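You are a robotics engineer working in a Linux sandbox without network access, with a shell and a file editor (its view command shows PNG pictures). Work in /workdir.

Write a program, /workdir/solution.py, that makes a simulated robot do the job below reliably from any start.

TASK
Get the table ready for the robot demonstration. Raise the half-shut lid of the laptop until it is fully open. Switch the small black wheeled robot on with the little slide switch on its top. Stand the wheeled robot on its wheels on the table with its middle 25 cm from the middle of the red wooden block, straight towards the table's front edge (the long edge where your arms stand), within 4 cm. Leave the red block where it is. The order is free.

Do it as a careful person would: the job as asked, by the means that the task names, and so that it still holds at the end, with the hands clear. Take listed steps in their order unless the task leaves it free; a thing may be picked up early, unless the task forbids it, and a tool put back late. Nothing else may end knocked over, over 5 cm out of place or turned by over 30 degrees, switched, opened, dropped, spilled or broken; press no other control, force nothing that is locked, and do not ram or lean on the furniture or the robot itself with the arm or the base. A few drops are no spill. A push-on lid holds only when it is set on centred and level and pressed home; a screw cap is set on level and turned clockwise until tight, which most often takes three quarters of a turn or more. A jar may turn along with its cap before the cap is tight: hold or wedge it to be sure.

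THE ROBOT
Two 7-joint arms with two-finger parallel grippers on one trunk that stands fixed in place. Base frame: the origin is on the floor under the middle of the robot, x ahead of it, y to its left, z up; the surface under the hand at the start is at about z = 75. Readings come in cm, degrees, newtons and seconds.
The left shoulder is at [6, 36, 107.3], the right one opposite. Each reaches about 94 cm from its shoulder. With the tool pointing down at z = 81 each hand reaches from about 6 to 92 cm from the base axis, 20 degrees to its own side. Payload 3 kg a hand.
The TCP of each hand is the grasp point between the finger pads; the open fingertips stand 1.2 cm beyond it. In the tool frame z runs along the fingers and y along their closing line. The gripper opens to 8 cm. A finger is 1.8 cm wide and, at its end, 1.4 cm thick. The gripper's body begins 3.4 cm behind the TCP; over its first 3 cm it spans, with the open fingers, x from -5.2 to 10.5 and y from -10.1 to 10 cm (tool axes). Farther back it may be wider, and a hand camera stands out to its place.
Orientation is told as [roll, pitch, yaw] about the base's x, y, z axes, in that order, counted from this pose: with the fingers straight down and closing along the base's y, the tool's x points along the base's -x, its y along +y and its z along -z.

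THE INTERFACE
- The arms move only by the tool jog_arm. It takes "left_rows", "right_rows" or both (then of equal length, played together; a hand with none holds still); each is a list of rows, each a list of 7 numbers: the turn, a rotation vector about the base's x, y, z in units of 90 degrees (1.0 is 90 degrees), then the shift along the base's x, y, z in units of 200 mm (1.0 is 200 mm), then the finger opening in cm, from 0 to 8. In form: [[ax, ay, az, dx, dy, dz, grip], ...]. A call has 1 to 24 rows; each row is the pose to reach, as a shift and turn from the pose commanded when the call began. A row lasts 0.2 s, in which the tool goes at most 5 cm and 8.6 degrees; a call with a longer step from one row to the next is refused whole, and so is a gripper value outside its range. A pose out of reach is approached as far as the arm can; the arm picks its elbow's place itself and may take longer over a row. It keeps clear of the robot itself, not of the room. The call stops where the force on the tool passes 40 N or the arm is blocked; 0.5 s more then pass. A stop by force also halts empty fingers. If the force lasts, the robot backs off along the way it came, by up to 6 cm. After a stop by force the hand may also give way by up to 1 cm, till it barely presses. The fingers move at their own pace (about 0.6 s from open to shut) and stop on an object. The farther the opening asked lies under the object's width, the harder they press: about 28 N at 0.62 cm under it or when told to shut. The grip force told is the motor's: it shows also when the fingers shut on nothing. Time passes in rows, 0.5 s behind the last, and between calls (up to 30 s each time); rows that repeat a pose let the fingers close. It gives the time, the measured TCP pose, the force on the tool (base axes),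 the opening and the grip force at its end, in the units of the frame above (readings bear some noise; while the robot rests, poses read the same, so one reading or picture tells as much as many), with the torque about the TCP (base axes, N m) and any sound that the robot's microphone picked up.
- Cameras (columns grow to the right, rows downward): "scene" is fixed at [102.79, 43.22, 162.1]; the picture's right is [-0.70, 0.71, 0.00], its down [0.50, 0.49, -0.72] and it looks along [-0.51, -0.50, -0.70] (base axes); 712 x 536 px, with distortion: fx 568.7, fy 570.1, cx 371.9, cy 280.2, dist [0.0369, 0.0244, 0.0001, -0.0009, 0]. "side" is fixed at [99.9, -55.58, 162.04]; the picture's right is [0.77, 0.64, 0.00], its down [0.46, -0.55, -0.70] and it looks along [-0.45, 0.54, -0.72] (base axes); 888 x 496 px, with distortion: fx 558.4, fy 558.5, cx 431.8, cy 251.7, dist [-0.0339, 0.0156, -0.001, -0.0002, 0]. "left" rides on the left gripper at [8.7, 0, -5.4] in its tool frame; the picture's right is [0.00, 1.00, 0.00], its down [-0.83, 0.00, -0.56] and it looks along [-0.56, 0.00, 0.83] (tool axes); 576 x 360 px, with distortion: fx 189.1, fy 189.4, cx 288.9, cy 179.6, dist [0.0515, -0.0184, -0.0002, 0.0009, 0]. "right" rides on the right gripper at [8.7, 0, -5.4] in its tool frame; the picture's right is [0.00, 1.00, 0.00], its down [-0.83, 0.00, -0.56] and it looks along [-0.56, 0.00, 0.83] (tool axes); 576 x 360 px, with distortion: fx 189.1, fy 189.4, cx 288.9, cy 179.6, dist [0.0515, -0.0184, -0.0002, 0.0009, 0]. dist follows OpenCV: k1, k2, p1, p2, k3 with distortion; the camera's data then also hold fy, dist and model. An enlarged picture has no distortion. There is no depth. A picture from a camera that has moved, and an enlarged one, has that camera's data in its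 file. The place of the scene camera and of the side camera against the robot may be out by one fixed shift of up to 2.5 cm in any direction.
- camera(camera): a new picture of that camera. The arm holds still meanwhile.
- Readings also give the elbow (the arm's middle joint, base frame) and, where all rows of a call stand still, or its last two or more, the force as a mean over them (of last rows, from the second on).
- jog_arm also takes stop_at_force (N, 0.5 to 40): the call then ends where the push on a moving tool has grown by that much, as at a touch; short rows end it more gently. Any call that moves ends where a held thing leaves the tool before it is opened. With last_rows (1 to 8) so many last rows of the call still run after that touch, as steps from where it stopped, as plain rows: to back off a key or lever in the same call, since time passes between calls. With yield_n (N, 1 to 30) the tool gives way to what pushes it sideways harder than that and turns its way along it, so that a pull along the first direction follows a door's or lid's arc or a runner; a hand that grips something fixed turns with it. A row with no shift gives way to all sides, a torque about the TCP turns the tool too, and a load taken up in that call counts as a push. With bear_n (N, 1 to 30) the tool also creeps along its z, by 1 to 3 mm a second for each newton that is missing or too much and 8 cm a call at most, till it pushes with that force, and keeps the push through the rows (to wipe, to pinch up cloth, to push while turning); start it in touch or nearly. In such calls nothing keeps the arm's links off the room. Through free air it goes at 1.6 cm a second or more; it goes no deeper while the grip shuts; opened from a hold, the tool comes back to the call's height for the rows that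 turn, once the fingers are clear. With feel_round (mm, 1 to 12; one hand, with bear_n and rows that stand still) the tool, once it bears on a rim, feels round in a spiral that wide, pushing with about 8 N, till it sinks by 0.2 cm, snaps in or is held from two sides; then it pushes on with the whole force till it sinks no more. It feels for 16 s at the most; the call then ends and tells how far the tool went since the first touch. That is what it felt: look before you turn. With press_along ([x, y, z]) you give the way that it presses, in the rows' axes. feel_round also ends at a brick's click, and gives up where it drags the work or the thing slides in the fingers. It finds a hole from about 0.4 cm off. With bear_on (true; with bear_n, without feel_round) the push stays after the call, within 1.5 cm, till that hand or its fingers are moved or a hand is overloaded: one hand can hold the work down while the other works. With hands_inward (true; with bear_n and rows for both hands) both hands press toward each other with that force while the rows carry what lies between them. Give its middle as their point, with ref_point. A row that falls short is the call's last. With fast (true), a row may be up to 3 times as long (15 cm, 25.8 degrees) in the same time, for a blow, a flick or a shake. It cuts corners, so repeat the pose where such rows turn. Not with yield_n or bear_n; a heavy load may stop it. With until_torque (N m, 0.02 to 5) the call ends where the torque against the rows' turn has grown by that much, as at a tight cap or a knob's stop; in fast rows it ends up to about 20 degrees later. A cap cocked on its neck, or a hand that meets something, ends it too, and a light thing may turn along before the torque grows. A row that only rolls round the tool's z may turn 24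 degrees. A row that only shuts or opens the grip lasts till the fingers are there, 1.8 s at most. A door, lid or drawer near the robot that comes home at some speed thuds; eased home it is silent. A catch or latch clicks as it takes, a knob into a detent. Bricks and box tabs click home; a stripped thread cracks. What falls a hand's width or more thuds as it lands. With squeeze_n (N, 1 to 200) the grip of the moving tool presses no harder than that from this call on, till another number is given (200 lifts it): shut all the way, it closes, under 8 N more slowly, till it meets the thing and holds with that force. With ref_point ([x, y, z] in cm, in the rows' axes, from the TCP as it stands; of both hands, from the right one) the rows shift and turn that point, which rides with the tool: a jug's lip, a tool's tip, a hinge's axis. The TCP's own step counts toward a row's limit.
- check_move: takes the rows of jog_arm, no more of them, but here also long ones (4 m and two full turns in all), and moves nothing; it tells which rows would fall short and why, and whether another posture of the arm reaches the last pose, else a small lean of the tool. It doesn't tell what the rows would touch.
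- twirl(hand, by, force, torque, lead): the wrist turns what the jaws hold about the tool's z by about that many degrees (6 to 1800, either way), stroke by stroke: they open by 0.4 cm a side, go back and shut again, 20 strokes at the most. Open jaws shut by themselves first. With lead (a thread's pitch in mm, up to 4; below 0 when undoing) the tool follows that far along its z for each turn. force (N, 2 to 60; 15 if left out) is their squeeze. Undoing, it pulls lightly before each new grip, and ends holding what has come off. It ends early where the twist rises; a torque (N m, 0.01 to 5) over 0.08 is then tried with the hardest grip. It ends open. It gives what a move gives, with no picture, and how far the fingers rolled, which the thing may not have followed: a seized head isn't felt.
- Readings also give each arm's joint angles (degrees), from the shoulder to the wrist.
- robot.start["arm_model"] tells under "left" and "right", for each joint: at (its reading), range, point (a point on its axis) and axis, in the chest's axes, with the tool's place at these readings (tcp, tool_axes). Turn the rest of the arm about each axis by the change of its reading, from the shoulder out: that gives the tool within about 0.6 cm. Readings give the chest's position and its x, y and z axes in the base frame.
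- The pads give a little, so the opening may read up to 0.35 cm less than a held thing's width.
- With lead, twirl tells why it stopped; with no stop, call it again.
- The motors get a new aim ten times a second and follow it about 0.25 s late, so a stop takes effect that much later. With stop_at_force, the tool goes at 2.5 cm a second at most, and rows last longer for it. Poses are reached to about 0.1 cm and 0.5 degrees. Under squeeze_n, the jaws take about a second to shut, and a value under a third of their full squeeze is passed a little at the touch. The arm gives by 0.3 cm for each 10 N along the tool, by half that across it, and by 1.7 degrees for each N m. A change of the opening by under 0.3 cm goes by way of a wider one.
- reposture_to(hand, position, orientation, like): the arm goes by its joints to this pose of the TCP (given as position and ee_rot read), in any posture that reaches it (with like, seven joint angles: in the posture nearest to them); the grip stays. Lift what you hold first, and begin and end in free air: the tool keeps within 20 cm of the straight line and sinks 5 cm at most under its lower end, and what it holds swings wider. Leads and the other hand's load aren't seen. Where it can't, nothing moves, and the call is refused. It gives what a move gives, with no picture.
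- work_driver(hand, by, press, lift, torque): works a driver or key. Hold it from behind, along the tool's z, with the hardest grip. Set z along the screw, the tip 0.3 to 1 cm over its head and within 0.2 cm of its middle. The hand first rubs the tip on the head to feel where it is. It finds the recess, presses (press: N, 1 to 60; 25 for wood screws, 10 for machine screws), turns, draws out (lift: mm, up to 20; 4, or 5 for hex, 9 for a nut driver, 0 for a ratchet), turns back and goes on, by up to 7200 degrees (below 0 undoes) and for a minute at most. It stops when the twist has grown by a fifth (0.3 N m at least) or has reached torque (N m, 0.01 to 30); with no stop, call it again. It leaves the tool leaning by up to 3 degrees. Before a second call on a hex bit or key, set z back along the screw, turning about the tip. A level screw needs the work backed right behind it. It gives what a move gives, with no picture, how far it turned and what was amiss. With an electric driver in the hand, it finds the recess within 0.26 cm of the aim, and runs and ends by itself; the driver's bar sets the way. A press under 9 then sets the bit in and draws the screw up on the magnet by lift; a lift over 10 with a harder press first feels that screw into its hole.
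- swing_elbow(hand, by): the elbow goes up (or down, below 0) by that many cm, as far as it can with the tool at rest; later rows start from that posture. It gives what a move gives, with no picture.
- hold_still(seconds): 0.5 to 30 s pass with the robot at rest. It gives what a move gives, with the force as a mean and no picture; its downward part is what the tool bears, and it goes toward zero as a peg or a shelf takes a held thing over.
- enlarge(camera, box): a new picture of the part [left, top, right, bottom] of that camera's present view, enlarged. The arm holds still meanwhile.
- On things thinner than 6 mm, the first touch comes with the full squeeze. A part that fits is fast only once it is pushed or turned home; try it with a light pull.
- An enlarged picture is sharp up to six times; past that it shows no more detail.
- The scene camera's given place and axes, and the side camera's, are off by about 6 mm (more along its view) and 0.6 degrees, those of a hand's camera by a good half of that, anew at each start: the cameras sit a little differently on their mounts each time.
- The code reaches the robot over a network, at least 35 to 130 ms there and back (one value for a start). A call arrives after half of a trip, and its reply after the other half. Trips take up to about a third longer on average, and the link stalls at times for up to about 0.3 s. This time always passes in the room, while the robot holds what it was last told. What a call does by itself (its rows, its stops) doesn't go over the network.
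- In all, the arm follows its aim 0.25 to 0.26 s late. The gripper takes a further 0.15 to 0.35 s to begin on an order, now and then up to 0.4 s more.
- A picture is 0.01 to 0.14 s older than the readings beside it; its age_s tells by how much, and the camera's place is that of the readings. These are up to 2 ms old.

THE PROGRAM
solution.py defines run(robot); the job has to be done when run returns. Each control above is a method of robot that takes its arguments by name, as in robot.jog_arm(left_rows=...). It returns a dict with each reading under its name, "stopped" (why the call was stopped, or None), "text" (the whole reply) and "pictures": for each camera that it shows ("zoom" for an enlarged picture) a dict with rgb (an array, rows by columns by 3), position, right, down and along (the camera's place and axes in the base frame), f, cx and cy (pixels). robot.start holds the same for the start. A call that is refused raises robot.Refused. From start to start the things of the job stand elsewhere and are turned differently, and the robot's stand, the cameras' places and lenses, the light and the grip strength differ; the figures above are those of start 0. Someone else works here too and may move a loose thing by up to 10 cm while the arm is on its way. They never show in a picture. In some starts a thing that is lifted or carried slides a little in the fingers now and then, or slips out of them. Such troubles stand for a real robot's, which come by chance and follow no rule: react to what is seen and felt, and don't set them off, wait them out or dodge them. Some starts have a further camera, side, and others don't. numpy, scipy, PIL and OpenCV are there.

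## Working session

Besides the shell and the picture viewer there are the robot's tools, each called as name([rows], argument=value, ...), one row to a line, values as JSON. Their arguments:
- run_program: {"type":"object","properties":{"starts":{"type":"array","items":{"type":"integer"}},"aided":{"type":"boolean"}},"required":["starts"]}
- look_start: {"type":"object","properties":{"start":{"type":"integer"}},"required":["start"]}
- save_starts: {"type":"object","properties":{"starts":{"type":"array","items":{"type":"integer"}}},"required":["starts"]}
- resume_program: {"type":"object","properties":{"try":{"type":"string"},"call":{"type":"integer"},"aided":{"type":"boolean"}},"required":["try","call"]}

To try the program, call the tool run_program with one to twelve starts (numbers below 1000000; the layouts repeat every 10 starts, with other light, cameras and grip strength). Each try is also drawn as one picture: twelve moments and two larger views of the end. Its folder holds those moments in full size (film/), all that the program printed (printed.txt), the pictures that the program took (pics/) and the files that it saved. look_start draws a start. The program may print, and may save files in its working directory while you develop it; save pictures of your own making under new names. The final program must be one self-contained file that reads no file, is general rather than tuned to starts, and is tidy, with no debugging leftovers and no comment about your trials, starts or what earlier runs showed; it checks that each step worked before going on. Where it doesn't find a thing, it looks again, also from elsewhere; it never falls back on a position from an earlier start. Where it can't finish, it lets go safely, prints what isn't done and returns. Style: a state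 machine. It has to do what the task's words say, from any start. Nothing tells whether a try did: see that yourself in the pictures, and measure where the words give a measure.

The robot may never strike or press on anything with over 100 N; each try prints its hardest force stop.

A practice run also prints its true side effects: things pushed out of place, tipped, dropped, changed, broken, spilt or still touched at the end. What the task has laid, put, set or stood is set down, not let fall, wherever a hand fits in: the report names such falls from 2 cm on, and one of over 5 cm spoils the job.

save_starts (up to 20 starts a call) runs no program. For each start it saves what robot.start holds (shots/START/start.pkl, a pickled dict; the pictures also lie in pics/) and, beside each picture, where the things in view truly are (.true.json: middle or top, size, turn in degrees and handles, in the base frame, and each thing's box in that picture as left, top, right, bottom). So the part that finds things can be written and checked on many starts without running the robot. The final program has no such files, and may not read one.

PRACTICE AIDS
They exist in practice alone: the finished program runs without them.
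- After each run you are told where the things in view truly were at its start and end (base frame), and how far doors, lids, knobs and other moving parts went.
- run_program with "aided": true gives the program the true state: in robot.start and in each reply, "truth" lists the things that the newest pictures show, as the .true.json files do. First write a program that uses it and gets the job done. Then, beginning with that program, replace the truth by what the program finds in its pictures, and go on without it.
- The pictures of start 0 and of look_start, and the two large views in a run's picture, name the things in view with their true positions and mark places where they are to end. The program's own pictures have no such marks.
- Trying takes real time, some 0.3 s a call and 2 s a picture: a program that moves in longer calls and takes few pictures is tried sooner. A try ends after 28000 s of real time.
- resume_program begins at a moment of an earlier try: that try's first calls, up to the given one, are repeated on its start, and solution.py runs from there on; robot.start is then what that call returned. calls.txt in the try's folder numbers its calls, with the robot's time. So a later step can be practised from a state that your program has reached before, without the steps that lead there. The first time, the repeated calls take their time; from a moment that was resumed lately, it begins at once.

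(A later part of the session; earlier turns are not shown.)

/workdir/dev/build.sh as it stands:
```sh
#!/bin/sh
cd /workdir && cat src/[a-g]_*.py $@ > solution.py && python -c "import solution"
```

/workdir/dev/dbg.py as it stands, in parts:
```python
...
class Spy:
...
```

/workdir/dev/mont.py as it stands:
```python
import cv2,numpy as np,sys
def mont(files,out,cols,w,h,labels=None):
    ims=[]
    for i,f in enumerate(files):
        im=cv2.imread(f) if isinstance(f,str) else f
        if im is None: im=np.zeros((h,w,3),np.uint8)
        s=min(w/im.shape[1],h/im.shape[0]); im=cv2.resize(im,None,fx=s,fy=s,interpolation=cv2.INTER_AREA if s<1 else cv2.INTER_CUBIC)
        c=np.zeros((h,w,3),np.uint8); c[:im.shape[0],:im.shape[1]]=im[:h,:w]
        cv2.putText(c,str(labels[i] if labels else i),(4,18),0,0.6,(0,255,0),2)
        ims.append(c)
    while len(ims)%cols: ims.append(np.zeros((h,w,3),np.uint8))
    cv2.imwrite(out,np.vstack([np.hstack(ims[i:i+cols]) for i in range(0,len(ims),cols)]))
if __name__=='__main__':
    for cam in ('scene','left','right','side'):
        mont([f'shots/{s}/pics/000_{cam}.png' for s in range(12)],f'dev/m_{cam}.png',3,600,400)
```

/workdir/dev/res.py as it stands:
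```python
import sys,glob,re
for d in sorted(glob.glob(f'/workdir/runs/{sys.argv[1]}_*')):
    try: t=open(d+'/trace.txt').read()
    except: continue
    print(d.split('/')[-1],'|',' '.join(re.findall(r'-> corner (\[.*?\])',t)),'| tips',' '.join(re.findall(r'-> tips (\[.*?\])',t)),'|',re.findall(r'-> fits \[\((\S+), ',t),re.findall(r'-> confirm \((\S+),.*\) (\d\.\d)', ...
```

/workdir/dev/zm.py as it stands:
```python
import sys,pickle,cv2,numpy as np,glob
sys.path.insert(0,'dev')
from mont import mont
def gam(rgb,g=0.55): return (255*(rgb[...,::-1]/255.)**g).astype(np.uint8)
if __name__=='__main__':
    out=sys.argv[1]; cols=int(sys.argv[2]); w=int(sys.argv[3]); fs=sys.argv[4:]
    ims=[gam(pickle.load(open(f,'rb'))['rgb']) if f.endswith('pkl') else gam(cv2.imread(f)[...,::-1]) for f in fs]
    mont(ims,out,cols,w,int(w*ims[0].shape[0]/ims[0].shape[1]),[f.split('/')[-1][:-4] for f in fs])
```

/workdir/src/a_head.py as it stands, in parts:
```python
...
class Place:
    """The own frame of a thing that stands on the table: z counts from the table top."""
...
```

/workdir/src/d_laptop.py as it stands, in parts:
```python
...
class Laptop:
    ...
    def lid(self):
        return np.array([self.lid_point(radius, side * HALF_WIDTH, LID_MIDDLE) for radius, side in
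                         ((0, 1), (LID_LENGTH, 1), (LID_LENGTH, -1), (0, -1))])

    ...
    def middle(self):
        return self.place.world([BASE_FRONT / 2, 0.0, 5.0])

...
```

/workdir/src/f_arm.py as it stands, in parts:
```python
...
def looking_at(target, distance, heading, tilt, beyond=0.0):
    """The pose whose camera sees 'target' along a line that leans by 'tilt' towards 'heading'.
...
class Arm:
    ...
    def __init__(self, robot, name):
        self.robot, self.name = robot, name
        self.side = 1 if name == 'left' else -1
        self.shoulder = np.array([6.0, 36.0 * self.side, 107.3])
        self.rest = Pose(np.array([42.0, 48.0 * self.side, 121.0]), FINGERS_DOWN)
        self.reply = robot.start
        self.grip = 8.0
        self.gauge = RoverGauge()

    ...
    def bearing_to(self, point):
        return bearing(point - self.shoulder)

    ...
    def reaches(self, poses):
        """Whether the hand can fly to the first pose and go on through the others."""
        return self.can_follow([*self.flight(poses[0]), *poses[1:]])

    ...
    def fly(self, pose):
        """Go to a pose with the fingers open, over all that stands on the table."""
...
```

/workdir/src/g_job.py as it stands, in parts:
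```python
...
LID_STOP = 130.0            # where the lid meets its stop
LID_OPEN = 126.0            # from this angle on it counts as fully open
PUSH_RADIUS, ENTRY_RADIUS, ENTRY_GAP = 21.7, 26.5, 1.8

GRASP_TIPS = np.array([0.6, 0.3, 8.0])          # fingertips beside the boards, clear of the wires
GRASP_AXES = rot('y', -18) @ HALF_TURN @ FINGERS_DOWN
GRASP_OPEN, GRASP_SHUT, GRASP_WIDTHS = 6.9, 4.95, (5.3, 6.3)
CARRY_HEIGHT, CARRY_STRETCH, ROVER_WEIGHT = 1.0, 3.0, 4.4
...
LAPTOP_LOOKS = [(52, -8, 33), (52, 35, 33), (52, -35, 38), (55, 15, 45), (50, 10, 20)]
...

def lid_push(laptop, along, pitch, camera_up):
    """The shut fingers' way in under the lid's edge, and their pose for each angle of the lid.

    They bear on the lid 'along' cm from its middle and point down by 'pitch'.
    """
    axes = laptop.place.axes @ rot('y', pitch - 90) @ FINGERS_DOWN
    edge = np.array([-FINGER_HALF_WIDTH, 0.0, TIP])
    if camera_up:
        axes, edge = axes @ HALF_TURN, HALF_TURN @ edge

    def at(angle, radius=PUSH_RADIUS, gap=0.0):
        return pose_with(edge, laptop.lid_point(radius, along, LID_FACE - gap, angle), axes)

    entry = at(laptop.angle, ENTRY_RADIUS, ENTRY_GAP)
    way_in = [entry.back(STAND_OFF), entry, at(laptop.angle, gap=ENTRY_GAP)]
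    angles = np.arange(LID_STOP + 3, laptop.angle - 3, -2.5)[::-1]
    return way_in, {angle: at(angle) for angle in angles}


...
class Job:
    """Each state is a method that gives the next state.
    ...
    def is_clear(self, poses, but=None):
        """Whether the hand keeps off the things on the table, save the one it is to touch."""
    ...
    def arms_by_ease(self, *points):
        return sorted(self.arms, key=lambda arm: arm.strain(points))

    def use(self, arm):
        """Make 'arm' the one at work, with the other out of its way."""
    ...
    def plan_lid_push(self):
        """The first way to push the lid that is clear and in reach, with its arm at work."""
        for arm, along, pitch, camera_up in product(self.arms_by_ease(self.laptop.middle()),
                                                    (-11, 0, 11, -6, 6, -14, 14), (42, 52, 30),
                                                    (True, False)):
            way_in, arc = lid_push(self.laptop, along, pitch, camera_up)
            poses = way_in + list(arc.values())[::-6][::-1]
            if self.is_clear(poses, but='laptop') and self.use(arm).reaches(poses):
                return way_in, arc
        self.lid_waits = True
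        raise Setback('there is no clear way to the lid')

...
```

```bash
cd /workdir && python dev/res.py 019 && grep -n '^==\|-> rover\|-> block' runs/019_start514/trace.txt | cut -c1-150; for s in 110 514; do echo "#### $s"; grep -n -B3 -A9 '^== recover' runs/019_start$s/trace.txt | cut -c1-190; done; echo; sed -n '/== raise_lid/,/== look_at_laptop/p' runs/019_start918/trace.txt | cut -c1-190
```

```text
019_start1019 | [-0.7  -1.84  9.69] | tips [0.66 0.29 7.95] | ['28.0', '30.0', '30.0'] [('28.0', '0.5')] lid ['34.8', '133.7', '133.6'] stops 2 []
019_start110 | [-0.64 -1.8   9.65] | tips [0.55 0.3  8.07] [0.56 0.29 7.96] [0.62 0.31 8.03] | ['28.0', '25.0', '30.0'] [('28.0', '0.3')] lid ['35.0', '133.1', '133.9'] stops 4 []
019_start211 | [-0.57 -1.78  9.77] | tips [0.6  0.33 7.88] [0.59 0.25 8.13] [0.58 0.36 7.93] | ['28.0', '21.5', '23.5'] [('28.0', '0.5')] lid ['35.2', '134.3', '134.3'] stops 5 []
019_start25 | [-0.6  -1.75  9.69] | tips [0.56 0.25 8.01] | ['28.5', '28.0', '20.0'] [('28.0', '0.6')] lid ['35.0', '133.2', '134.2'] stops 3 []
019_start29 | [-0.7  -1.68  9.76] | tips [0.56 0.34 7.99] | ['28.0', '30.0', '29.0'] [('28.0', '0.3')] lid ['34.8', '133.2', '132.3'] stops 2 []
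019_start312 | [-0.65 -1.72  9.64] | tips [0.57 0.28 8.09] | ['28.0', '23.0', '31.0'] [('26.0', '0.5')] lid ['35.2', '132.8', '132.2'] stops 3 []
019_start413 | [-0.73 -1.7   9.75] | tips [0.56 0.22 8.02] | ['28.0', '24.0', '25.0'] [('28.0', '0.5')] lid ['35.0', '134.4', '133.9'] stops 3 []
019_start514 | [-0.77 -1.84  9.78] | tips [0.54 0.36 8.09] [0.48 0.16 8.1 ] [0.53 0.34 8.01] | ['28.0', '24.5', '23.0'] [('28.0', '0.7')] lid ['35.2', '134.4', '134.3'] stops 6 []
019_start615 | [-0.74 -1.67  9.67] | tips [0.66 0.23 8.04] | ['28.5', '24.0', '24.5'] [('28.0', '0.5')] lid ['34.9', '134.0', '134.0'] stops 2 []
019_start716 | [-0.61 -1.84  9.65] | tips [0.64 0.15 8.05] | ['28.0', '24.0', '25.0'] [('28.0', '0.8')] lid ['35.1', '135.1', '135.1'] stops 1 []
019_start817 | [-0.75 -1.85  9.6 ] | tips [0.58 0.25 8.  ] | ['28.5', '24.5', '21.0'] [('28.0', '0.6')] lid ['35.0', '134.5', '134.9'] stops 2 []
019_start918 | [-0.54 -1.75  9.6 ] | tips [0.74 0.41 7.99] | ['28.0', '31.0', '33.0'] [('28.0', '0.6')] lid ['35.3', '130.6', '130.2'] stops 1 []
1:== survey 0
15:== look_at_laptop 12
25:== raise_lid 21
41:== look_at_laptop 37
50:== look_at_block 45
56:  -> block [62.39 16.38 79.5 ]
57:== look_at_rover 51
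74:  -> rover [54.03 -9.75 75.06] 40.36 False [-0.05  0.2   0.13 -0.22  0.32  0.08]
75:== pick_up 70
91:== recover 85
92:== set_down 85
99:== look_at_rover 92
117:  -> rover [54.15 -9.8  75.02] 40.56 False [-0.04  0.16  0.17 -0.28  0.29  0.1 ]
118:== pick_up 111
156:== set_down 148
167:== look_at_rover 159
185:  -> rover [36.05 15.37 75.02] 41.06 False [ 0.02  0.12  0.16 -0.39  0.15  0.31]
186:== switch_on 178
202:== look_at_rover 194
222:  -> rover [35.83 15.23 75.03] 39.95 True [ 0.01  0.09  0.13 -0.46  0.18  0.21]
223:== pick_up 215
241:== set_down 232
252:== look_at_rover 243
259:  -> rover [37.49 16.71 75.04] 39.85 True [ 0.01  0.09  0.13 -0.46  0.18  0.21]
260:== inspect 249
261:== look_at_laptop 249
271:== look_at_block 258
277:  -> block [62.54 16.74 79.5 ]
278:== look_at_rover 264
285:  -> rover [37.51 16.73 75.04] 39.95 True [ 0.01  0.09  0.13 -0.46  0.18  0.21]
286:== finish 270
#### 110
90-    85 129.8 hol r 0 {'seconds': 0.6} [53.94, -9.32, 85.15] [0.4, -18.4, 40.2] F [0.21, 0.07, -4.2] gap 5.69 25.9 
91-    86 131.5 jog r 6 {'stop_at_force': 6.0} [52.35, -7.06, 85.18] [0.3, -18.5, 40.2] F [2.0, 0.2, 0.2] gap 5.27 14.8 
92-    87 132.7 hol r 0 {'seconds': 0.6} [52.31, -7.05, 85.18] [0.3, -18.5, 40.2] F [1.88, -1.37, 1.24] gap 5.26 15.4 
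93:== recover 87
94-== set_down 87
95-    88 133.8 hol r 0 {'seconds': 0.6} [52.28, -7.02, 85.18] [0.2, -18.4, 40.2] F [2.15, -1.53, 1.26] gap 5.26 15.7 
96-    89 135.8 jog r 5  [52.21, -6.95, 85.17] [0.2, -18.4, 40.2] F [0.37, -0.38, 0.09] gap 6.89 0.0 
97-    90 137.6 jog r 6  [51.79, -7.41, 87.0] [0.2, -18.4, 40.2] F [-0.6, -0.5, 0.7] gap 6.89 0.1 
98-    91 138.9 jog r 4  [50.34, -8.61, 92.77] [0.3, -18.5, 40.2] F [0.0, 0.0, 0.0] gap 6.89 0.0 
99-    93 140.3 jog r 4  [50.31, -8.56, 108.1] [0.3, -18.1, 40.2] F [0.4, 0.7, -0.2] gap 6.89 0.1 
100-== look_at_rover 93
101-    95 145.1 jog r 20  [50.48, -5.16, 102.78] [0.0, 29.0, 131.9] F [-1.0, 0.4, -0.1] gap 7.97 0.0 
102-    96 146.1 hol r 0 {'seconds': 0.5} [50.49, -5.16, 102.82] [-0.1, 28.9, 131.9] F [-0.29, 0.03, 0.03] gap 7.97 0.0 
--
140-    133 196.6 hol r 0 {'seconds': 0.6} [47.33, 0.05, 85.07] [0.3, -18.0, 40.6] F [-0.12, 0.13, -4.21] gap 5.67 25.8 
141-    134 198.4 jog r 6 {'stop_at_force': 6.0} [45.61, 2.35, 85.18] [0.3, -18.1, 40.6] F [-0.4, -0.5, -5.2] gap 5.31 16.2 
142-    135 199.5 hol r 0 {'seconds': 0.6} [45.58, 2.4, 85.16] [0.3, -18.0, 40.6] F [0.17, -0.05, -4.22] gap 5.31 15.6 
143:== recover 135
144-== set_down 135
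145-    136 200.7 hol r 0 {'seconds': 0.6} [45.58, 2.4, 85.16] [0.3, -18.0, 40.6] F [-0.06, -0.27, -4.46] gap 5.31 16.1 
146-    137 202.7 jog r 16 {'stop_at_force': 3.0} [45.61, 2.38, 84.91] [0.4, -18.0, 40.6] F [0.1, 0.4, -3.7] gap 5.31 16.0 STOP stopped in row 7 (right hand): the force on the tool changed b
147-    138 203.9 hol r 0 {'seconds': 0.6} [45.61, 2.38, 84.91] [0.4, -18.0, 40.6] F [-0.16, -0.41, -2.66] gap 5.31 16.2 
148-    139 205.4 jog r 11 {'stop_at_force': 3.0} [45.61, 2.38, 84.91] [0.4, -18.0, 40.6] F [0.1, -0.1, -2.0] gap 5.31 16.2 STOP stopped in row 5 (right hand): the force on the tool changed 
149-    140 206.6 hol r 0 {'seconds': 0.6} [45.62, 2.39, 84.91] [0.4, -18.0, 40.6] F [-0.15, -0.34, -2.93] gap 5.31 15.9 
150-    141 208.0 jog r 11 {'stop_at_force': 3.0} [45.62, 2.39, 84.91] [0.4, -18.0, 40.6] F [0.6, -0.3, -2.0] gap 5.31 15.7 STOP stopped in row 5 (right hand): the force on the tool changed 
151-    142 210.0 jog r 5  [45.62, 2.39, 84.9] [0.4, -18.0, 40.6] F [0.08, -0.02, -0.17] gap 6.9 0.0 
152-    143 211.6 jog r 5  [45.05, 1.95, 86.81] [0.4, -18.0, 40.6] F [-0.2, -0.4, 0.2] gap 6.9 0.0 
#### 514
88-    83 131.2 jog r 6 {'squeeze_n': 200} [53.93, -9.37, 84.29] [-0.4, -18.1, 40.4] F [0.29, -0.06, 0.03] gap 5.66 28.5 
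89-    84 133.3 jog r 5  [54.03, -9.38, 85.23] [-0.3, -18.0, 40.5] F [-0.7, -0.3, -4.7] gap 5.28 11.8 
90-    85 134.4 hol r 0 {'seconds': 0.6} [54.03, -9.38, 85.23] [-0.3, -18.0, 40.5] F [0.15, 0.08, -4.43] gap 5.28 11.4 
91:== recover 85
92-== set_down 85
93-    86 135.6 hol r 0 {'seconds': 0.6} [54.03, -9.38, 85.23] [-0.3, -18.0, 40.5] F [0.03, 0.13, -4.29] gap 5.28 11.7 
94-    87 139.4 jog r 14 {'stop_at_force': 3.0} [54.0, -9.39, 84.49] [-0.1, -18.0, 40.4] F [0.1, 0.7, -2.3] gap 5.28 12.0 STOP stopped in row 14 (right hand): the force on the tool changed b
95-    88 141.2 jog r 5  [54.0, -9.39, 84.49] [-0.2, -18.0, 40.4] F [0.03, -0.08, -0.6] gap 6.88 0.1 
96-    89 142.8 jog r 5  [53.49, -9.83, 86.47] [-0.2, -18.0, 40.4] F [-1.1, -0.3, 0.4] gap 6.88 0.0 
97-    90 144.2 jog r 3  [52.21, -10.94, 92.04] [-0.2, -18.1, 40.4] F [-0.4, -0.5, -0.8] gap 6.88 0.0 
98-    92 145.7 jog r 4  [52.02, -10.59, 107.77] [-0.2, -18.1, 40.3] F [0.5, -0.6, -0.2] gap 6.88 0.0 
99-== look_at_rover 92
100-    94 150.4 jog r 20  [52.35, -7.7, 103.12] [0.1, 29.2, 129.0] F [-0.8, 1.1, -0.5] gap 8.0 0.1 

== raise_lid 21
    22 check right 15 right hand would fall short: row 15 (row 15: the arm is stretched; short by 0.9 cm and 0.0 degrees; no clear posture reaches the last pose from here)
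    not clear [1, 2]
    23 check right 14 right hand would fall short: row 14 (row 14: the arm is stretched; short by 3.0 cm and 0.0 degrees; no clear posture reaches the last pose from here)
    not clear [1, 2]
    not clear [2]
    not clear [0, 1, 2, 3]
    24 check right 15 right hand would fall short: row 11, 12, 13, 14, 15 (row 11: the arm is stretched; short by 0.8 cm and 0.0 degrees; no clear posture reaches the last pose from here)
    not clear [1]
    25 check right 14 right hand would fall short: row 10, 11, 12, 13, 14 (row 10: the arm is stretched; short by 3.7 cm and 0.0 degrees; no clear posture reaches the last pose from here)
    26 check right 12 right hand would fall short: row 8, 9, 10, 11, 12 (row 8: the arm is stretched; short by 3.0 cm and 0.0 degrees; no clear posture reaches the last pose from here)
    27 check right 15 right hand would fall short: row 12, 13, 14, 15 (row 12: the arm is stretched; short by 3.8 cm and 0.0 degrees; no clear posture reaches the last pose from here)
    not clear [1, 2]
    28 check right 15 right hand would fall short: row 4, 5, 6, 7, 8, 9, 10, 11, 12, 13, 14, 15 (row 4: the arm is stretched; short by 6.4 cm and 39.0 degrees; no clear posture reaches the l
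    29 check right 13 right hand would fall short: row 3, 4, 5, 6, 7, 8, 9, 10, 11, 12, 13 (row 3: the arm is stretched; short by 12.9 cm and 22.0 degrees; no clear posture reaches the last 
    30 check right 14 right hand would fall short: row 3, 4, 5, 6, 7, 8, 9, 10, 11, 12, 13, 14 (row 3: the arm is stretched; short by 5.6 cm and 33.0 degrees; no clear posture reaches the la
    31 check right 12 right hand would fall short: row 2, 3, 4, 5, 6, 7, 8, 9, 10, 11, 12 (row 2: the arm is stretched; short by 12.7 cm and 19.0 degrees; no clear posture reaches the last p
    32 check right 15 right hand would fall short: row 4, 5, 6, 7, 8, 9, 10, 11, 12, 13, 14, 15 (row 4: the arm is stretched; short by 5.6 cm and 35.0 degrees; no clear posture reaches the l
    33 check right 13 right hand would fall short: row 3, 4, 5, 6, 7, 8, 9, 10, 11, 12, 13 (row 3: the arm is stretched; short by 11.6 cm and 24.0 degrees; no clear posture reaches the last 
    34 check right 15 right hand would fall short: row 14, 15 (row 14: the arm is stretched; short by 3.9 cm and 0.0 degrees; no clear posture reaches the last pose from here)
    not clear [1, 2]
    35 check right 14 right hand would fall short: row 12, 13, 14 (row 12: the arm is stretched; short by 0.8 cm and 0.0 degrees; no clear posture reaches the last pose from here)
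    not clear [1, 2]
    not clear [2]
    not clear [0, 1, 2, 3]
    36 check right 15 right hand would fall short: row 4, 5, 6, 7, 8, 9, 10, 11, 12, 13, 14, 15 (row 4: the arm is stretched; short by 0.5 cm and 3.0 degrees; no clear posture reaches the la
    37 check right 13 right hand would fall short: row 3, 4, 5, 6, 7, 8, 9, 10, 11, 12, 13 (row 3: the arm is stretched; short by 5.5 cm and 11.0 degrees; no clear posture reaches the last p
    38 check right 14 right hand would fall short: row 4, 5, 6, 7, 8, 9, 10, 11, 12, 13, 14 (row 4: the arm is stretched; short by 7.1 cm and 51.0 degrees; no clear posture reaches the last 
    39 check right 12 right hand would fall short: row 2, 3, 4, 5, 6, 7, 8, 9, 10, 11, 12 (row 2: the arm is stretched; short by 6.1 cm and 11.0 degrees; no clear posture reaches the last po
    40 check right 15 right hand would fall short: row 5, 6, 7, 8, 9, 10, 11, 12, 13, 14, 15 (row 5: the arm is stretched; short by 4.9 cm and 37.0 degrees; no clear posture reaches the last
    41 check right 13 right hand would fall short: row 3, 4, 5, 6, 7, 8, 9, 10, 11, 12, 13 (row 3: the arm is stretched; short by 3.7 cm and 9.0 degrees; no clear posture reaches the last po
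    43 29.9 jog r 24  [61.6, -1.41, 109.17] [-12.4, 43.7, 121.1] F [-0.3, -0.5, -0.3] gap 8.0 0.0 
    44 31.7 jog r 6  [61.26, -1.67, 95.72] [-0.2, 48.3, 137.6] F [0.6, 0.0, 1.2] gap 8.0 0.0 
    45 32.7 hol r 0 {'seconds': 0.5} [61.27, -1.67, 95.59] [-0.1, 48.1, 137.7] F [0.01, -0.05, -0.17] gap 8.0 0.0 
    46 camera {'camera': 'right'}
  -> confirm (28.0, 34, -43) 0.6182112546077073
    47 35.0 jog r 4 {'squeeze_n': 200} [61.27, -1.67, 95.59] [-0.1, 48.1, 137.7] F [-0.14, 0.17, 0.21] gap 0.01 26.5 
    48 38.8 jog r 16 {'stop_at_force': 4.0} [65.48, -5.58, 90.48] [-0.1, 48.1, 137.7] F [-0.9, 0.3, 0.0] gap 0.01 26.1 
    49 41.9 jog r 13 {'stop_at_force': 3.0} [68.56, -8.26, 87.42] [-0.1, 48.1, 137.7] F [-1.2, 0.7, 0.5] gap 0.01 25.9 
    50 51.3 jog r 24 {'stop_at_force': 9.0} [81.9, -20.59, 97.98] [0.0, 48.0, 137.8] F [-0.8, 1.6, 1.1] gap 0.01 26.4 
    51 56.0 jog r 11 {'stop_at_force': 9.0} [89.47, -27.12, 95.61] [0.0, 48.0, 137.8] F [-1.6, 0.0, 0.7] gap 0.01 26.5 
    52 61.4 jog r 24 {'stop_at_force': 2.5} [92.4, -29.93, 93.13] [-0.1, 48.0, 137.8] F [0.3, 0.2, 0.5] gap 0.01 26.6 
    53 63.0 jog r 11 {'stop_at_force': 2.5} [92.57, -29.99, 92.6] [0.1, 48.0, 137.8] F [-0.1, 1.6, -0.1] gap 0.01 26.7 STOP stopped in row 5 (right hand): the force on the tool changed by as
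    54 64.8 jog r 6  [91.38, -29.06, 93.96] [-0.1, 48.0, 137.8] F [-0.3, 0.1, 0.0] gap 0.01 26.7 
    55 66.1 jog r 3  [88.11, -25.87, 97.89] [-0.1, 48.0, 137.8] F [0.2, 0.3, 1.3] gap 0.01 26.3 
    57 67.4 jog r 3  [88.12, -26.02, 108.25] [0.0, 47.9, 137.9] F [-0.3, 0.0, 0.9] gap 0.01 26.7 
== look_at_laptop 57
```

```bash
cd /workdir && cat > dev/e_plan.py <<'EOF'

def run(robot):
    s=Spy(robot); s.job=Job(s); J=s.job
    J.front_edge=(np.array([22.,0,0]),np.array([-1.,0,0]))
    R=J.arms[1]; J.use(R)
    for ty in (20,25,30,35,40,45,50,55,60,65):
        J.laptop=Laptop(Place(92.5,-61.3+ty,75.0,-42.6),35.0); J.rover=None
        J.rover_spots=[Place(54,-49.7+ty)]; J.block=np.array([58,-24+ty,79.5])
        mid=np.r_[J.laptop.middle()[:2],82]
        ok=[bool(J.is_clear([p]) and R.reaches([p])) for p in [looking_at(mid,d,R.bearing_to(mid)-o,t,16) for d,o,t in LAPTOP_LOOKS]]
        R.fly(looking_at(mid,52,R.bearing_to(mid)-35,33,16))
        good=[]
        for along,pitch,up in product((-11,-14,-6,0),(42,30,52),(True,False)):
            way,arc=lid_push(J.laptop,along,pitch,up)
            poses=way+list(arc.values())[::-6][::-1]
            if J.is_clear(poses,but='laptop') and R.reaches(poses): good.append((along,pitch,int(up)))
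        print(ty,[a.name for a in J.arms_by_ease(J.laptop.middle())][0],ok,good)
EOF
dev/build.sh dev/dbg.py dev/e_plan.py
```

```text
(no output)
```

run_program(starts=[0], aided=true)

```text
start 0: the program ran to its end; ended at 24 s after 161 calls; force stops 0; side effects: none; picture: runs/020_start0/film.png
truly, at the start (base frame, cm): laptop lid middle [85.7, -15.3, 83.4], turned to 35.0 degrees (shut 0.0, open 105.0); wheeled robot middle [54.0, -9.7, 81.4], turned -140.0 degrees; table middle [69.5, 40.0, 37.5], turned -90.0 degrees; obstacle block middle [58.8, 18.3, 79.5], turned 0.0 degrees; right robot wheel middle [58.8, -12.5, 77.9], turned to -0.0 degrees (shut 0.0, open 360.0); left robot wheel middle [52.1, -4.4, 77.9], turned to -0.0 degrees (shut 0.0, open 360.0); right arrow key middle [75.7, -23.5, 76.2], slid to -0.0 (shut 0.0, open 0.2)
truly, at the end (base frame, cm): laptop lid middle [85.7, -15.3, 83.4], turned to 35.0 degrees (shut 0.0, open 105.0); wheeled robot middle [54.0, -9.7, 81.4], turned -140.0 degrees; table middle [69.5, 40.0, 37.5], turned -90.0 degrees; obstacle block middle [58.8, 18.3, 79.5], turned 0.0 degrees
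truly, parts that move: laptop lid turns from 0 (shut) to 105 (open) degrees: 35 at the start, 35 to 35 on the way, 35 at the end; right robot wheel turns from 0 (shut) to 360 (open) degrees: -0 at the start, -0 to -0 on the way, -0 at the end; left robot wheel turns from 0 (shut) to 360 (open) degrees: -0 at the start, -0 to -0 on the way, -0 at the end; right arrow key slides from 0 (shut) to 2 (open) mm: -0 at the start, -0 to -0 on the way, -0 at the end
20 right [True, True, True, True, True] [(-11, 42, 1), (-14, 42, 1), (-14, 52, 1)]
25 right [True, True, True, True, True] [(-11, 42, 1), (-14, 42, 1), (-14, 52, 1)]
30 right [True, True, True, True, True] [(-11, 42, 1), (-11, 52, 1), (-14, 42, 1), (-14, 52, 1)]
35 right [True, True, True, True, False] [(-11, 42, 1), (-11, 52, 1), (-14, 42, 1), (-14, 52, 1)]
40 right [True, True, True, True, False] [(-11, 42, 1), (-11, 52, 1), (-14, 42, 1), (-14, 52, 1)]
45 right [True, True, True, True, False] [(-11, 42, 1), (-14, 42, 1), (-14, 52, 1)]
50 right [True, True, True, True, False] [(-11, 42, 1), (-14, 42, 1), (-14, 52, 1)]
55 left [True, True, True, True, False] [(-14, 42, 1), (-14, 52, 1)]
60 left [True, True, True, True, False] [(-14, 42, 1)]
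65 left [True, False, True, True, False] []
```

```bash
cd /workdir && python dev/zm.py /tmp/room.png 2 760 start0/pics/000_scene.png start0/pics/000_side.png runs/019_start918/pics/$(ls runs/019_start918/pics | grep png | grep left | sed -n 2p) runs/019_start918/pics/$(ls runs/019_start918/pics | grep png | grep right | sed -n 2p); ls runs/019_start918/pics | grep png | head -12
```

```text
000_left.png
000_right.png
000_scene.png
000_side.png
004_left.png
008_left.png
010_right.png
014_right.png
020_zoom.png
025_zoom.png
051_right.png
072_zoom.png
```

View /tmp/room.png

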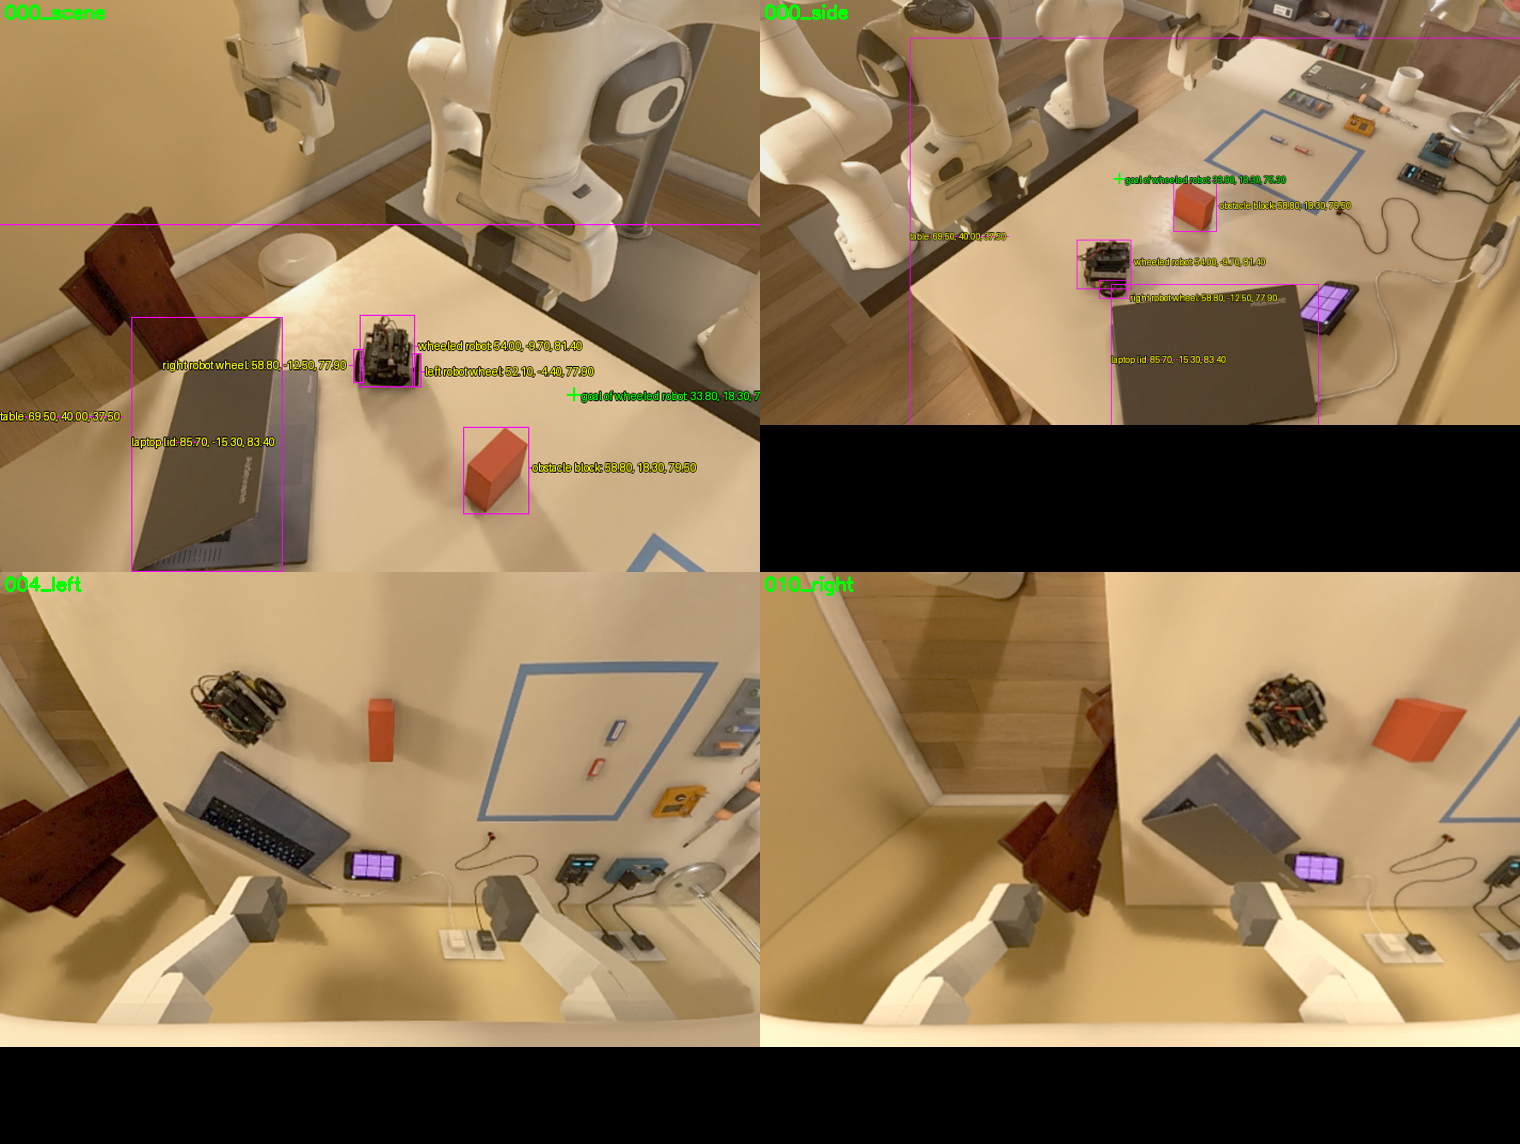

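```bash
cd /workdir && python - <<'E'
def sub(p,a,b):
    s=open(p).read(); assert s.count(a)==1,(a,s.count(a)); open(p,'w').write(s.replace(a,b))
f='src/f_arm.py'; g='src/g_job.py'
sub(f,"np.array([42.0, 48.0 * self.side, 121.0])","np.array([38.0, 60.0 * self.side, 121.0])")
sub(g,'''PUSH_RADIUS, ENTRY_RADIUS, ENTRY_GAP = 21.7, 26.5, 1.8
''','''PUSH_RADIUS, ENTRY_RADIUS, ENTRY_GAP = 21.7, 26.5, 1.8
PUSH_PLACES = (11, 14, 6, 0, -6, -11)           # from the lid's middle towards the arm's own side
PUSH_PITCHES = (42, 52, 30)
PUSH_ENDS = (LID_STOP + 3, LID_STOP - 2, LID_STOP - 10, LID_STOP - 20)  # as far as the arm reaches
''')
sub(g,'''def lid_push(laptop, along, pitch, camera_up):
    """The shut fingers' way in under the lid's edge, and their pose for each angle of the lid.
''','''def lid_push(laptop, along, pitch, camera_up, end):
    """The shut fingers' way in under the lid's edge, and their pose for each angle up to 'end'.
''')
sub(g,"np.arange(LID_STOP + 3, laptop.angle - 3, -2.5)[::-1]","np.arange(end, laptop.angle - 3, -2.5)[::-1]")
sub(g,'''        for arm, along, pitch, camera_up in product(self.arms_by_ease(self.laptop.middle()),
                                                    (-11, 0, 11, -6, 6, -14, 14), (42, 52, 30),
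                                                    (True, False)):
            way_in, arc = lid_push(self.laptop, along, pitch, camera_up)
''','''        ends = [end for end in PUSH_ENDS if end > self.laptop.angle + 3]
        arms = self.arms_by_ease(self.laptop.middle())
        for end, arm, along, pitch, camera_up in product(ends, arms, PUSH_PLACES, PUSH_PITCHES,
                                                         (True, False)):
            way_in, arc = lid_push(self.laptop, arm.side * along, pitch, camera_up, end)
''')
E
cat > dev/e_goal.py <<'EOF'

_goal=Job.goal
def _g(self):
    if not hasattr(self,'fake'):
        y=self.laptop.place.y+61.3
        self.fake=np.array([*{50:(31,38),45:(31.5,33),40:(31,44),35:(39,40)}[int(round(y/5)*5)],79.5]); print('fake goal',self.fake)
    return self.fake
Job.goal=_g
EOF
dev/build.sh dev/dbg.py dev/e_goal.py; awk 'length>100{print FILENAME": "FNR": "length}' src/*.py
```

```text
(no output)
```

run_program(starts=[8,2,4,6], aided=true)

```text
start 8: the program ran to its end; ended at 374 s after 266 calls; force stops 0; side effects: none; picture: runs/021_start8/film.png
truly, at the start (base frame, cm): laptop lid middle [85.7, -5.3, 83.4], turned to 35.0 degrees (shut 0.0, open 105.0); robot power switch middle [55.1, -1.2, 84.6], slid to 0.0 (shut 0.0, open 0.7); wheeled robot middle [54.0, 0.3, 81.4], turned -140.0 degrees; table middle [69.5, 50.0, 37.5], turned -90.0 degrees; obstacle block middle [57.9, 25.1, 79.5], turned 0.0 degrees; left robot wheel middle [52.1, 5.6, 77.9], turned to -0.0 degrees (shut 0.0, open 360.0); right robot wheel middle [58.8, -2.5, 77.9], turned to -0.0 degrees (shut 0.0, open 360.0)
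truly, at the end (base frame, cm): laptop lid middle [98.7, -17.1, 84.6], turned to 129.4 degrees (shut 0.0, open 105.0); robot power switch middle [32.3, 36.9, 84.6], slid to 0.7 (shut 0.0, open 0.7); wheeled robot middle [30.7, 38.0, 81.4], turned -140.0 degrees; table middle [69.5, 50.0, 37.5], turned -90.0 degrees
truly, parts that move: laptop lid turns from 0 (shut) to 105 (open) degrees: 35 at the start, 35 to 129.4 on the way, 129.4 at the end; robot power switch slides from 0 (shut) to 7 (open) mm: 0 at the start, 0 to 7 on the way, 7 at the end; left robot wheel turns from 0 (shut) to 360 (open) degrees: -0 at the start, -0 to 7.2 on the way, 7.1 at the end; right robot wheel turns from 0 (shut) to 360 (open) degrees: -0 at the start, -0 to 3.4 on the way, 1.9 at the end; trackpad slides from 0 (shut) to 1 (open) mm: -0 at the start, -0 to -0 on the way, -0 at the end; right arrow key slides from 0 (shut) to 2 (open) mm: -0 at the start, -0 to -0 on the way, -0 at the end; space key slides from 0 (shut) to 2 (open) mm: -0 at the start, -0 to -0 on the way, -0 at the end; n key slides from 0 (shut) to 2 (open) mm: -0 at the start, -0 to -0 on the way, -0 at the end
fake goal [31.  38.  79.5]
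look_at_rover: the wheeled robot could not be made out
look_at_rover: the wheeled robot could not be made out
switch_on: the right hand cannot get at the switch
The table is ready.

start 2: the program ran to its end; ended at 300 s after 195 calls; force stops 0; side effects: none; picture: runs/021_start2/film.png
truly, at the start (base frame, cm): laptop lid middle [85.7, -10.3, 83.4], turned to 35.0 degrees (shut 0.0, open 105.0); wheeled robot middle [54.0, -4.7, 81.4], turned -140.0 degrees; table middle [69.5, 45.0, 37.5], turned -90.0 degrees; obstacle block middle [56.4, 26.4, 79.5], turned 0.0 degrees; left robot wheel middle [52.1, 0.6, 77.9], turned to -0.0 degrees (shut 0.0, open 360.0)
truly, at the end (base frame, cm): laptop lid middle [98.7, -22.1, 84.6], turned to 130.0 degrees (shut 0.0, open 105.0); robot power switch middle [32.8, 31.7, 84.6], slid to 0.7 (shut 0.0, open 0.7); wheeled robot middle [31.2, 32.8, 81.4], turned -141.0 degrees; table middle [69.5, 45.0, 37.5], turned -90.0 degrees
truly, parts that move: laptop lid turns from 0 (shut) to 105 (open) degrees: 35 at the start, 35 to 130 on the way, 130 at the end; left robot wheel turns from 0 (shut) to 360 (open) degrees: -0 at the start, -1.3 to 0.4 on the way, -1.3 at the end; right robot wheel turns from 0 (shut) to 360 (open) degrees: -0 at the start, -1.2 to 1 on the way, -1.2 at the end; trackpad slides from 0 (shut) to 1 (open) mm: -0 at the start, -0 to -0 on the way, -0 at the end; down arrow key slides from 0 (shut) to 2 (open) mm: -0 at the start, -0 to -0 on the way, -0 at the end; up arrow key slides from 0 (shut) to 2 (open) mm: -0 at the start, -0 to -0 on the way, -0 at the end; right arrow key slides from 0 (shut) to 2 (open) mm: -0 at the start, -0 to -0 on the way,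 -0 at the end; second shift key slides from 0 (shut) to 2 (open) mm: -0 at the start, -0 to -0 on the way, -0 at the end
fake goal [31.5 33.  79.5]
The table is ready.

start 4: the program ran to its end; ended at 458 s after 361 calls; force stops 0; side effects: none; picture: runs/021_start4/film.png
truly, at the start (base frame, cm): laptop lid middle [85.7, -15.3, 83.4], turned to 35.0 degrees (shut 0.0, open 105.0); wheeled robot middle [54.0, -9.7, 81.4], turned -140.0 degrees; table middle [69.5, 40.0, 37.5], turned -90.0 degrees; obstacle block middle [61.8, 16.2, 79.5], turned 0.0 degrees
truly, at the end (base frame, cm): laptop lid middle [98.7, -27.1, 84.6], turned to 130.0 degrees (shut 0.0, open 105.0); robot power switch middle [32.9, 43.9, 84.6], slid to 0.7 (shut 0.0, open 0.7); wheeled robot middle [31.0, 43.6, 81.4], turned -98.0 degrees; table middle [69.5, 40.0, 37.5], turned -90.0 degrees
truly, parts that move: laptop lid turns from 0 (shut) to 105 (open) degrees: 35 at the start, 35 to 130 on the way, 130 at the end; right robot wheel turns from 0 (shut) to 360 (open) degrees: -0 at the start, -5.1 to 0.2 on the way, -5.1 at the end; left robot wheel turns from 0 (shut) to 360 (open) degrees: -0 at the start, -1.4 to 0.6 on the way, -1.4 at the end; trackpad slides from 0 (shut) to 1 (open) mm: -0 at the start, -0 to -0 on the way, -0 at the end; down arrow key slides from 0 (shut) to 2 (open) mm: -0 at the start, -0 to -0 on the way, -0 at the end; up arrow key slides from 0 (shut) to 2 (open) mm: -0 at the start, -0 to -0 on the way, -0 at the end; right arrow key slides from 0 (shut) to 2 (open) mm: -0 at the start, -0 to -0 on the way, -0 at the end; left arrow key slides from 0 (shut) to 2 (open) mm: -0 at the start, -0 to -0 on the way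, -0 at the end
fake goal [31.  44.  79.5]
look_at_rover: the wheeled robot could not be made out
look_at_rover: the wheeled robot could not be made out
look_at_rover: the wheeled robot could not be made out
look_at_rover: the wheeled robot could not be made out
look_at_rover: the wheeled robot could not be made out
look_at_rover: the wheeled robot could not be made out
look_at_rover: the wheeled robot could not be made out
look_at_rover: the wheeled robot could not be made out
look_at_rover: the right hand cannot get a look at the wheeled robot
The table is ready.

start 6: the program ran to its end; ended at 322 s after 197 calls; force stops 0; side effects: none; picture: runs/021_start6/film.png
truly, at the start (base frame, cm): laptop lid middle [85.7, -20.3, 83.4], turned to 35.0 degrees (shut 0.0, open 105.0); robot power switch middle [55.1, -16.2, 84.6], slid to 0.0 (shut 0.0, open 0.7); wheeled robot middle [54.0, -14.7, 81.4], turned -140.0 degrees; table middle [69.5, 35.0, 37.5], turned -90.0 degrees; obstacle block middle [63.3, 10.8, 79.5], turned 0.0 degrees; right robot wheel middle [58.8, -17.5, 77.9], turned to -0.0 degrees (shut 0.0, open 360.0); right arrow key middle [75.7, -28.5, 76.2], slid to -0.0 (shut 0.0, open 0.2); down arrow key middle [77.0, -27.1, 76.2], slid to -0.0 (shut 0.0, open 0.2); second shift key middle [77.9, -28.9, 76.2], slid to -0.0 (shut 0.0, open 0.2); enter key middle [79.0, -30.6, 76.2], slid to -0.0 (shut 0.0, open 0.2); backslash key middle [79.9, -32.4, 76.2], slid to -0.0 (shut 0.0, open 0.2); up arrow key middle [78.3, -25.7, 76.2], slid to -0.0 (shut 0.0, open 0.2); left robot wheel middle [52.1, -9.4, 77.9], turned to -0.0 degrees (shut 0.0, open 360.0); slash key middle [80.0, -26.6, 76.2], slid to -0.0 (shut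 0.0, open 0.2); close bracket key middle [81.2, -31.0, 76.2], slid to -0.0 (shut 0.0, open 0.2); quote key middle [80.7, -28.6, 76.2], slid to -0.0 (shut 0.0, open 0.2)
truly, at the end (base frame, cm): laptop lid middle [98.7, -32.1, 84.6], turned to 130.0 degrees (shut 0.0, open 105.0); robot power switch middle [40.5, 38.9, 84.6], slid to 0.7 (shut 0.0, open 0.7); wheeled robot middle [39.0, 40.0, 81.4], turned -141.0 degrees; table middle [69.5, 35.0, 37.5], turned -90.0 degrees
truly, parts that move: laptop lid turns from 0 (shut) to 105 (open) degrees: 35 at the start, 35 to 130 on the way, 130 at the end; robot power switch slides from 0 (shut) to 7 (open) mm: 0 at the start, 0 to 7 on the way, 7 at the end; right robot wheel turns from 0 (shut) to 360 (open) degrees: -0 at the start, -0.5 to 0.8 on the way, -0.4 at the end; right arrow key slides from 0 (shut) to 2 (open) mm: -0 at the start, -0 to -0 on the way, -0 at the end; down arrow key slides from 0 (shut) to 2 (open) mm: -0 at the start, -0 to -0 on the way, -0 at the end; second shift key slides from 0 (shut) to 2 (open) mm: -0 at the start, -0 to -0 on the way, -0 at the end; enter key slides from 0 (shut) to 2 (open) mm: -0 at the start, -0 to -0 on the way, -0 at the end; backslash key slides from 0 (shut) to 2 (open) mm: -0 at the start, -0 to -0 on the way, -0 at the end
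fake goal [39.  40.  79.5]
The table is ready.
```

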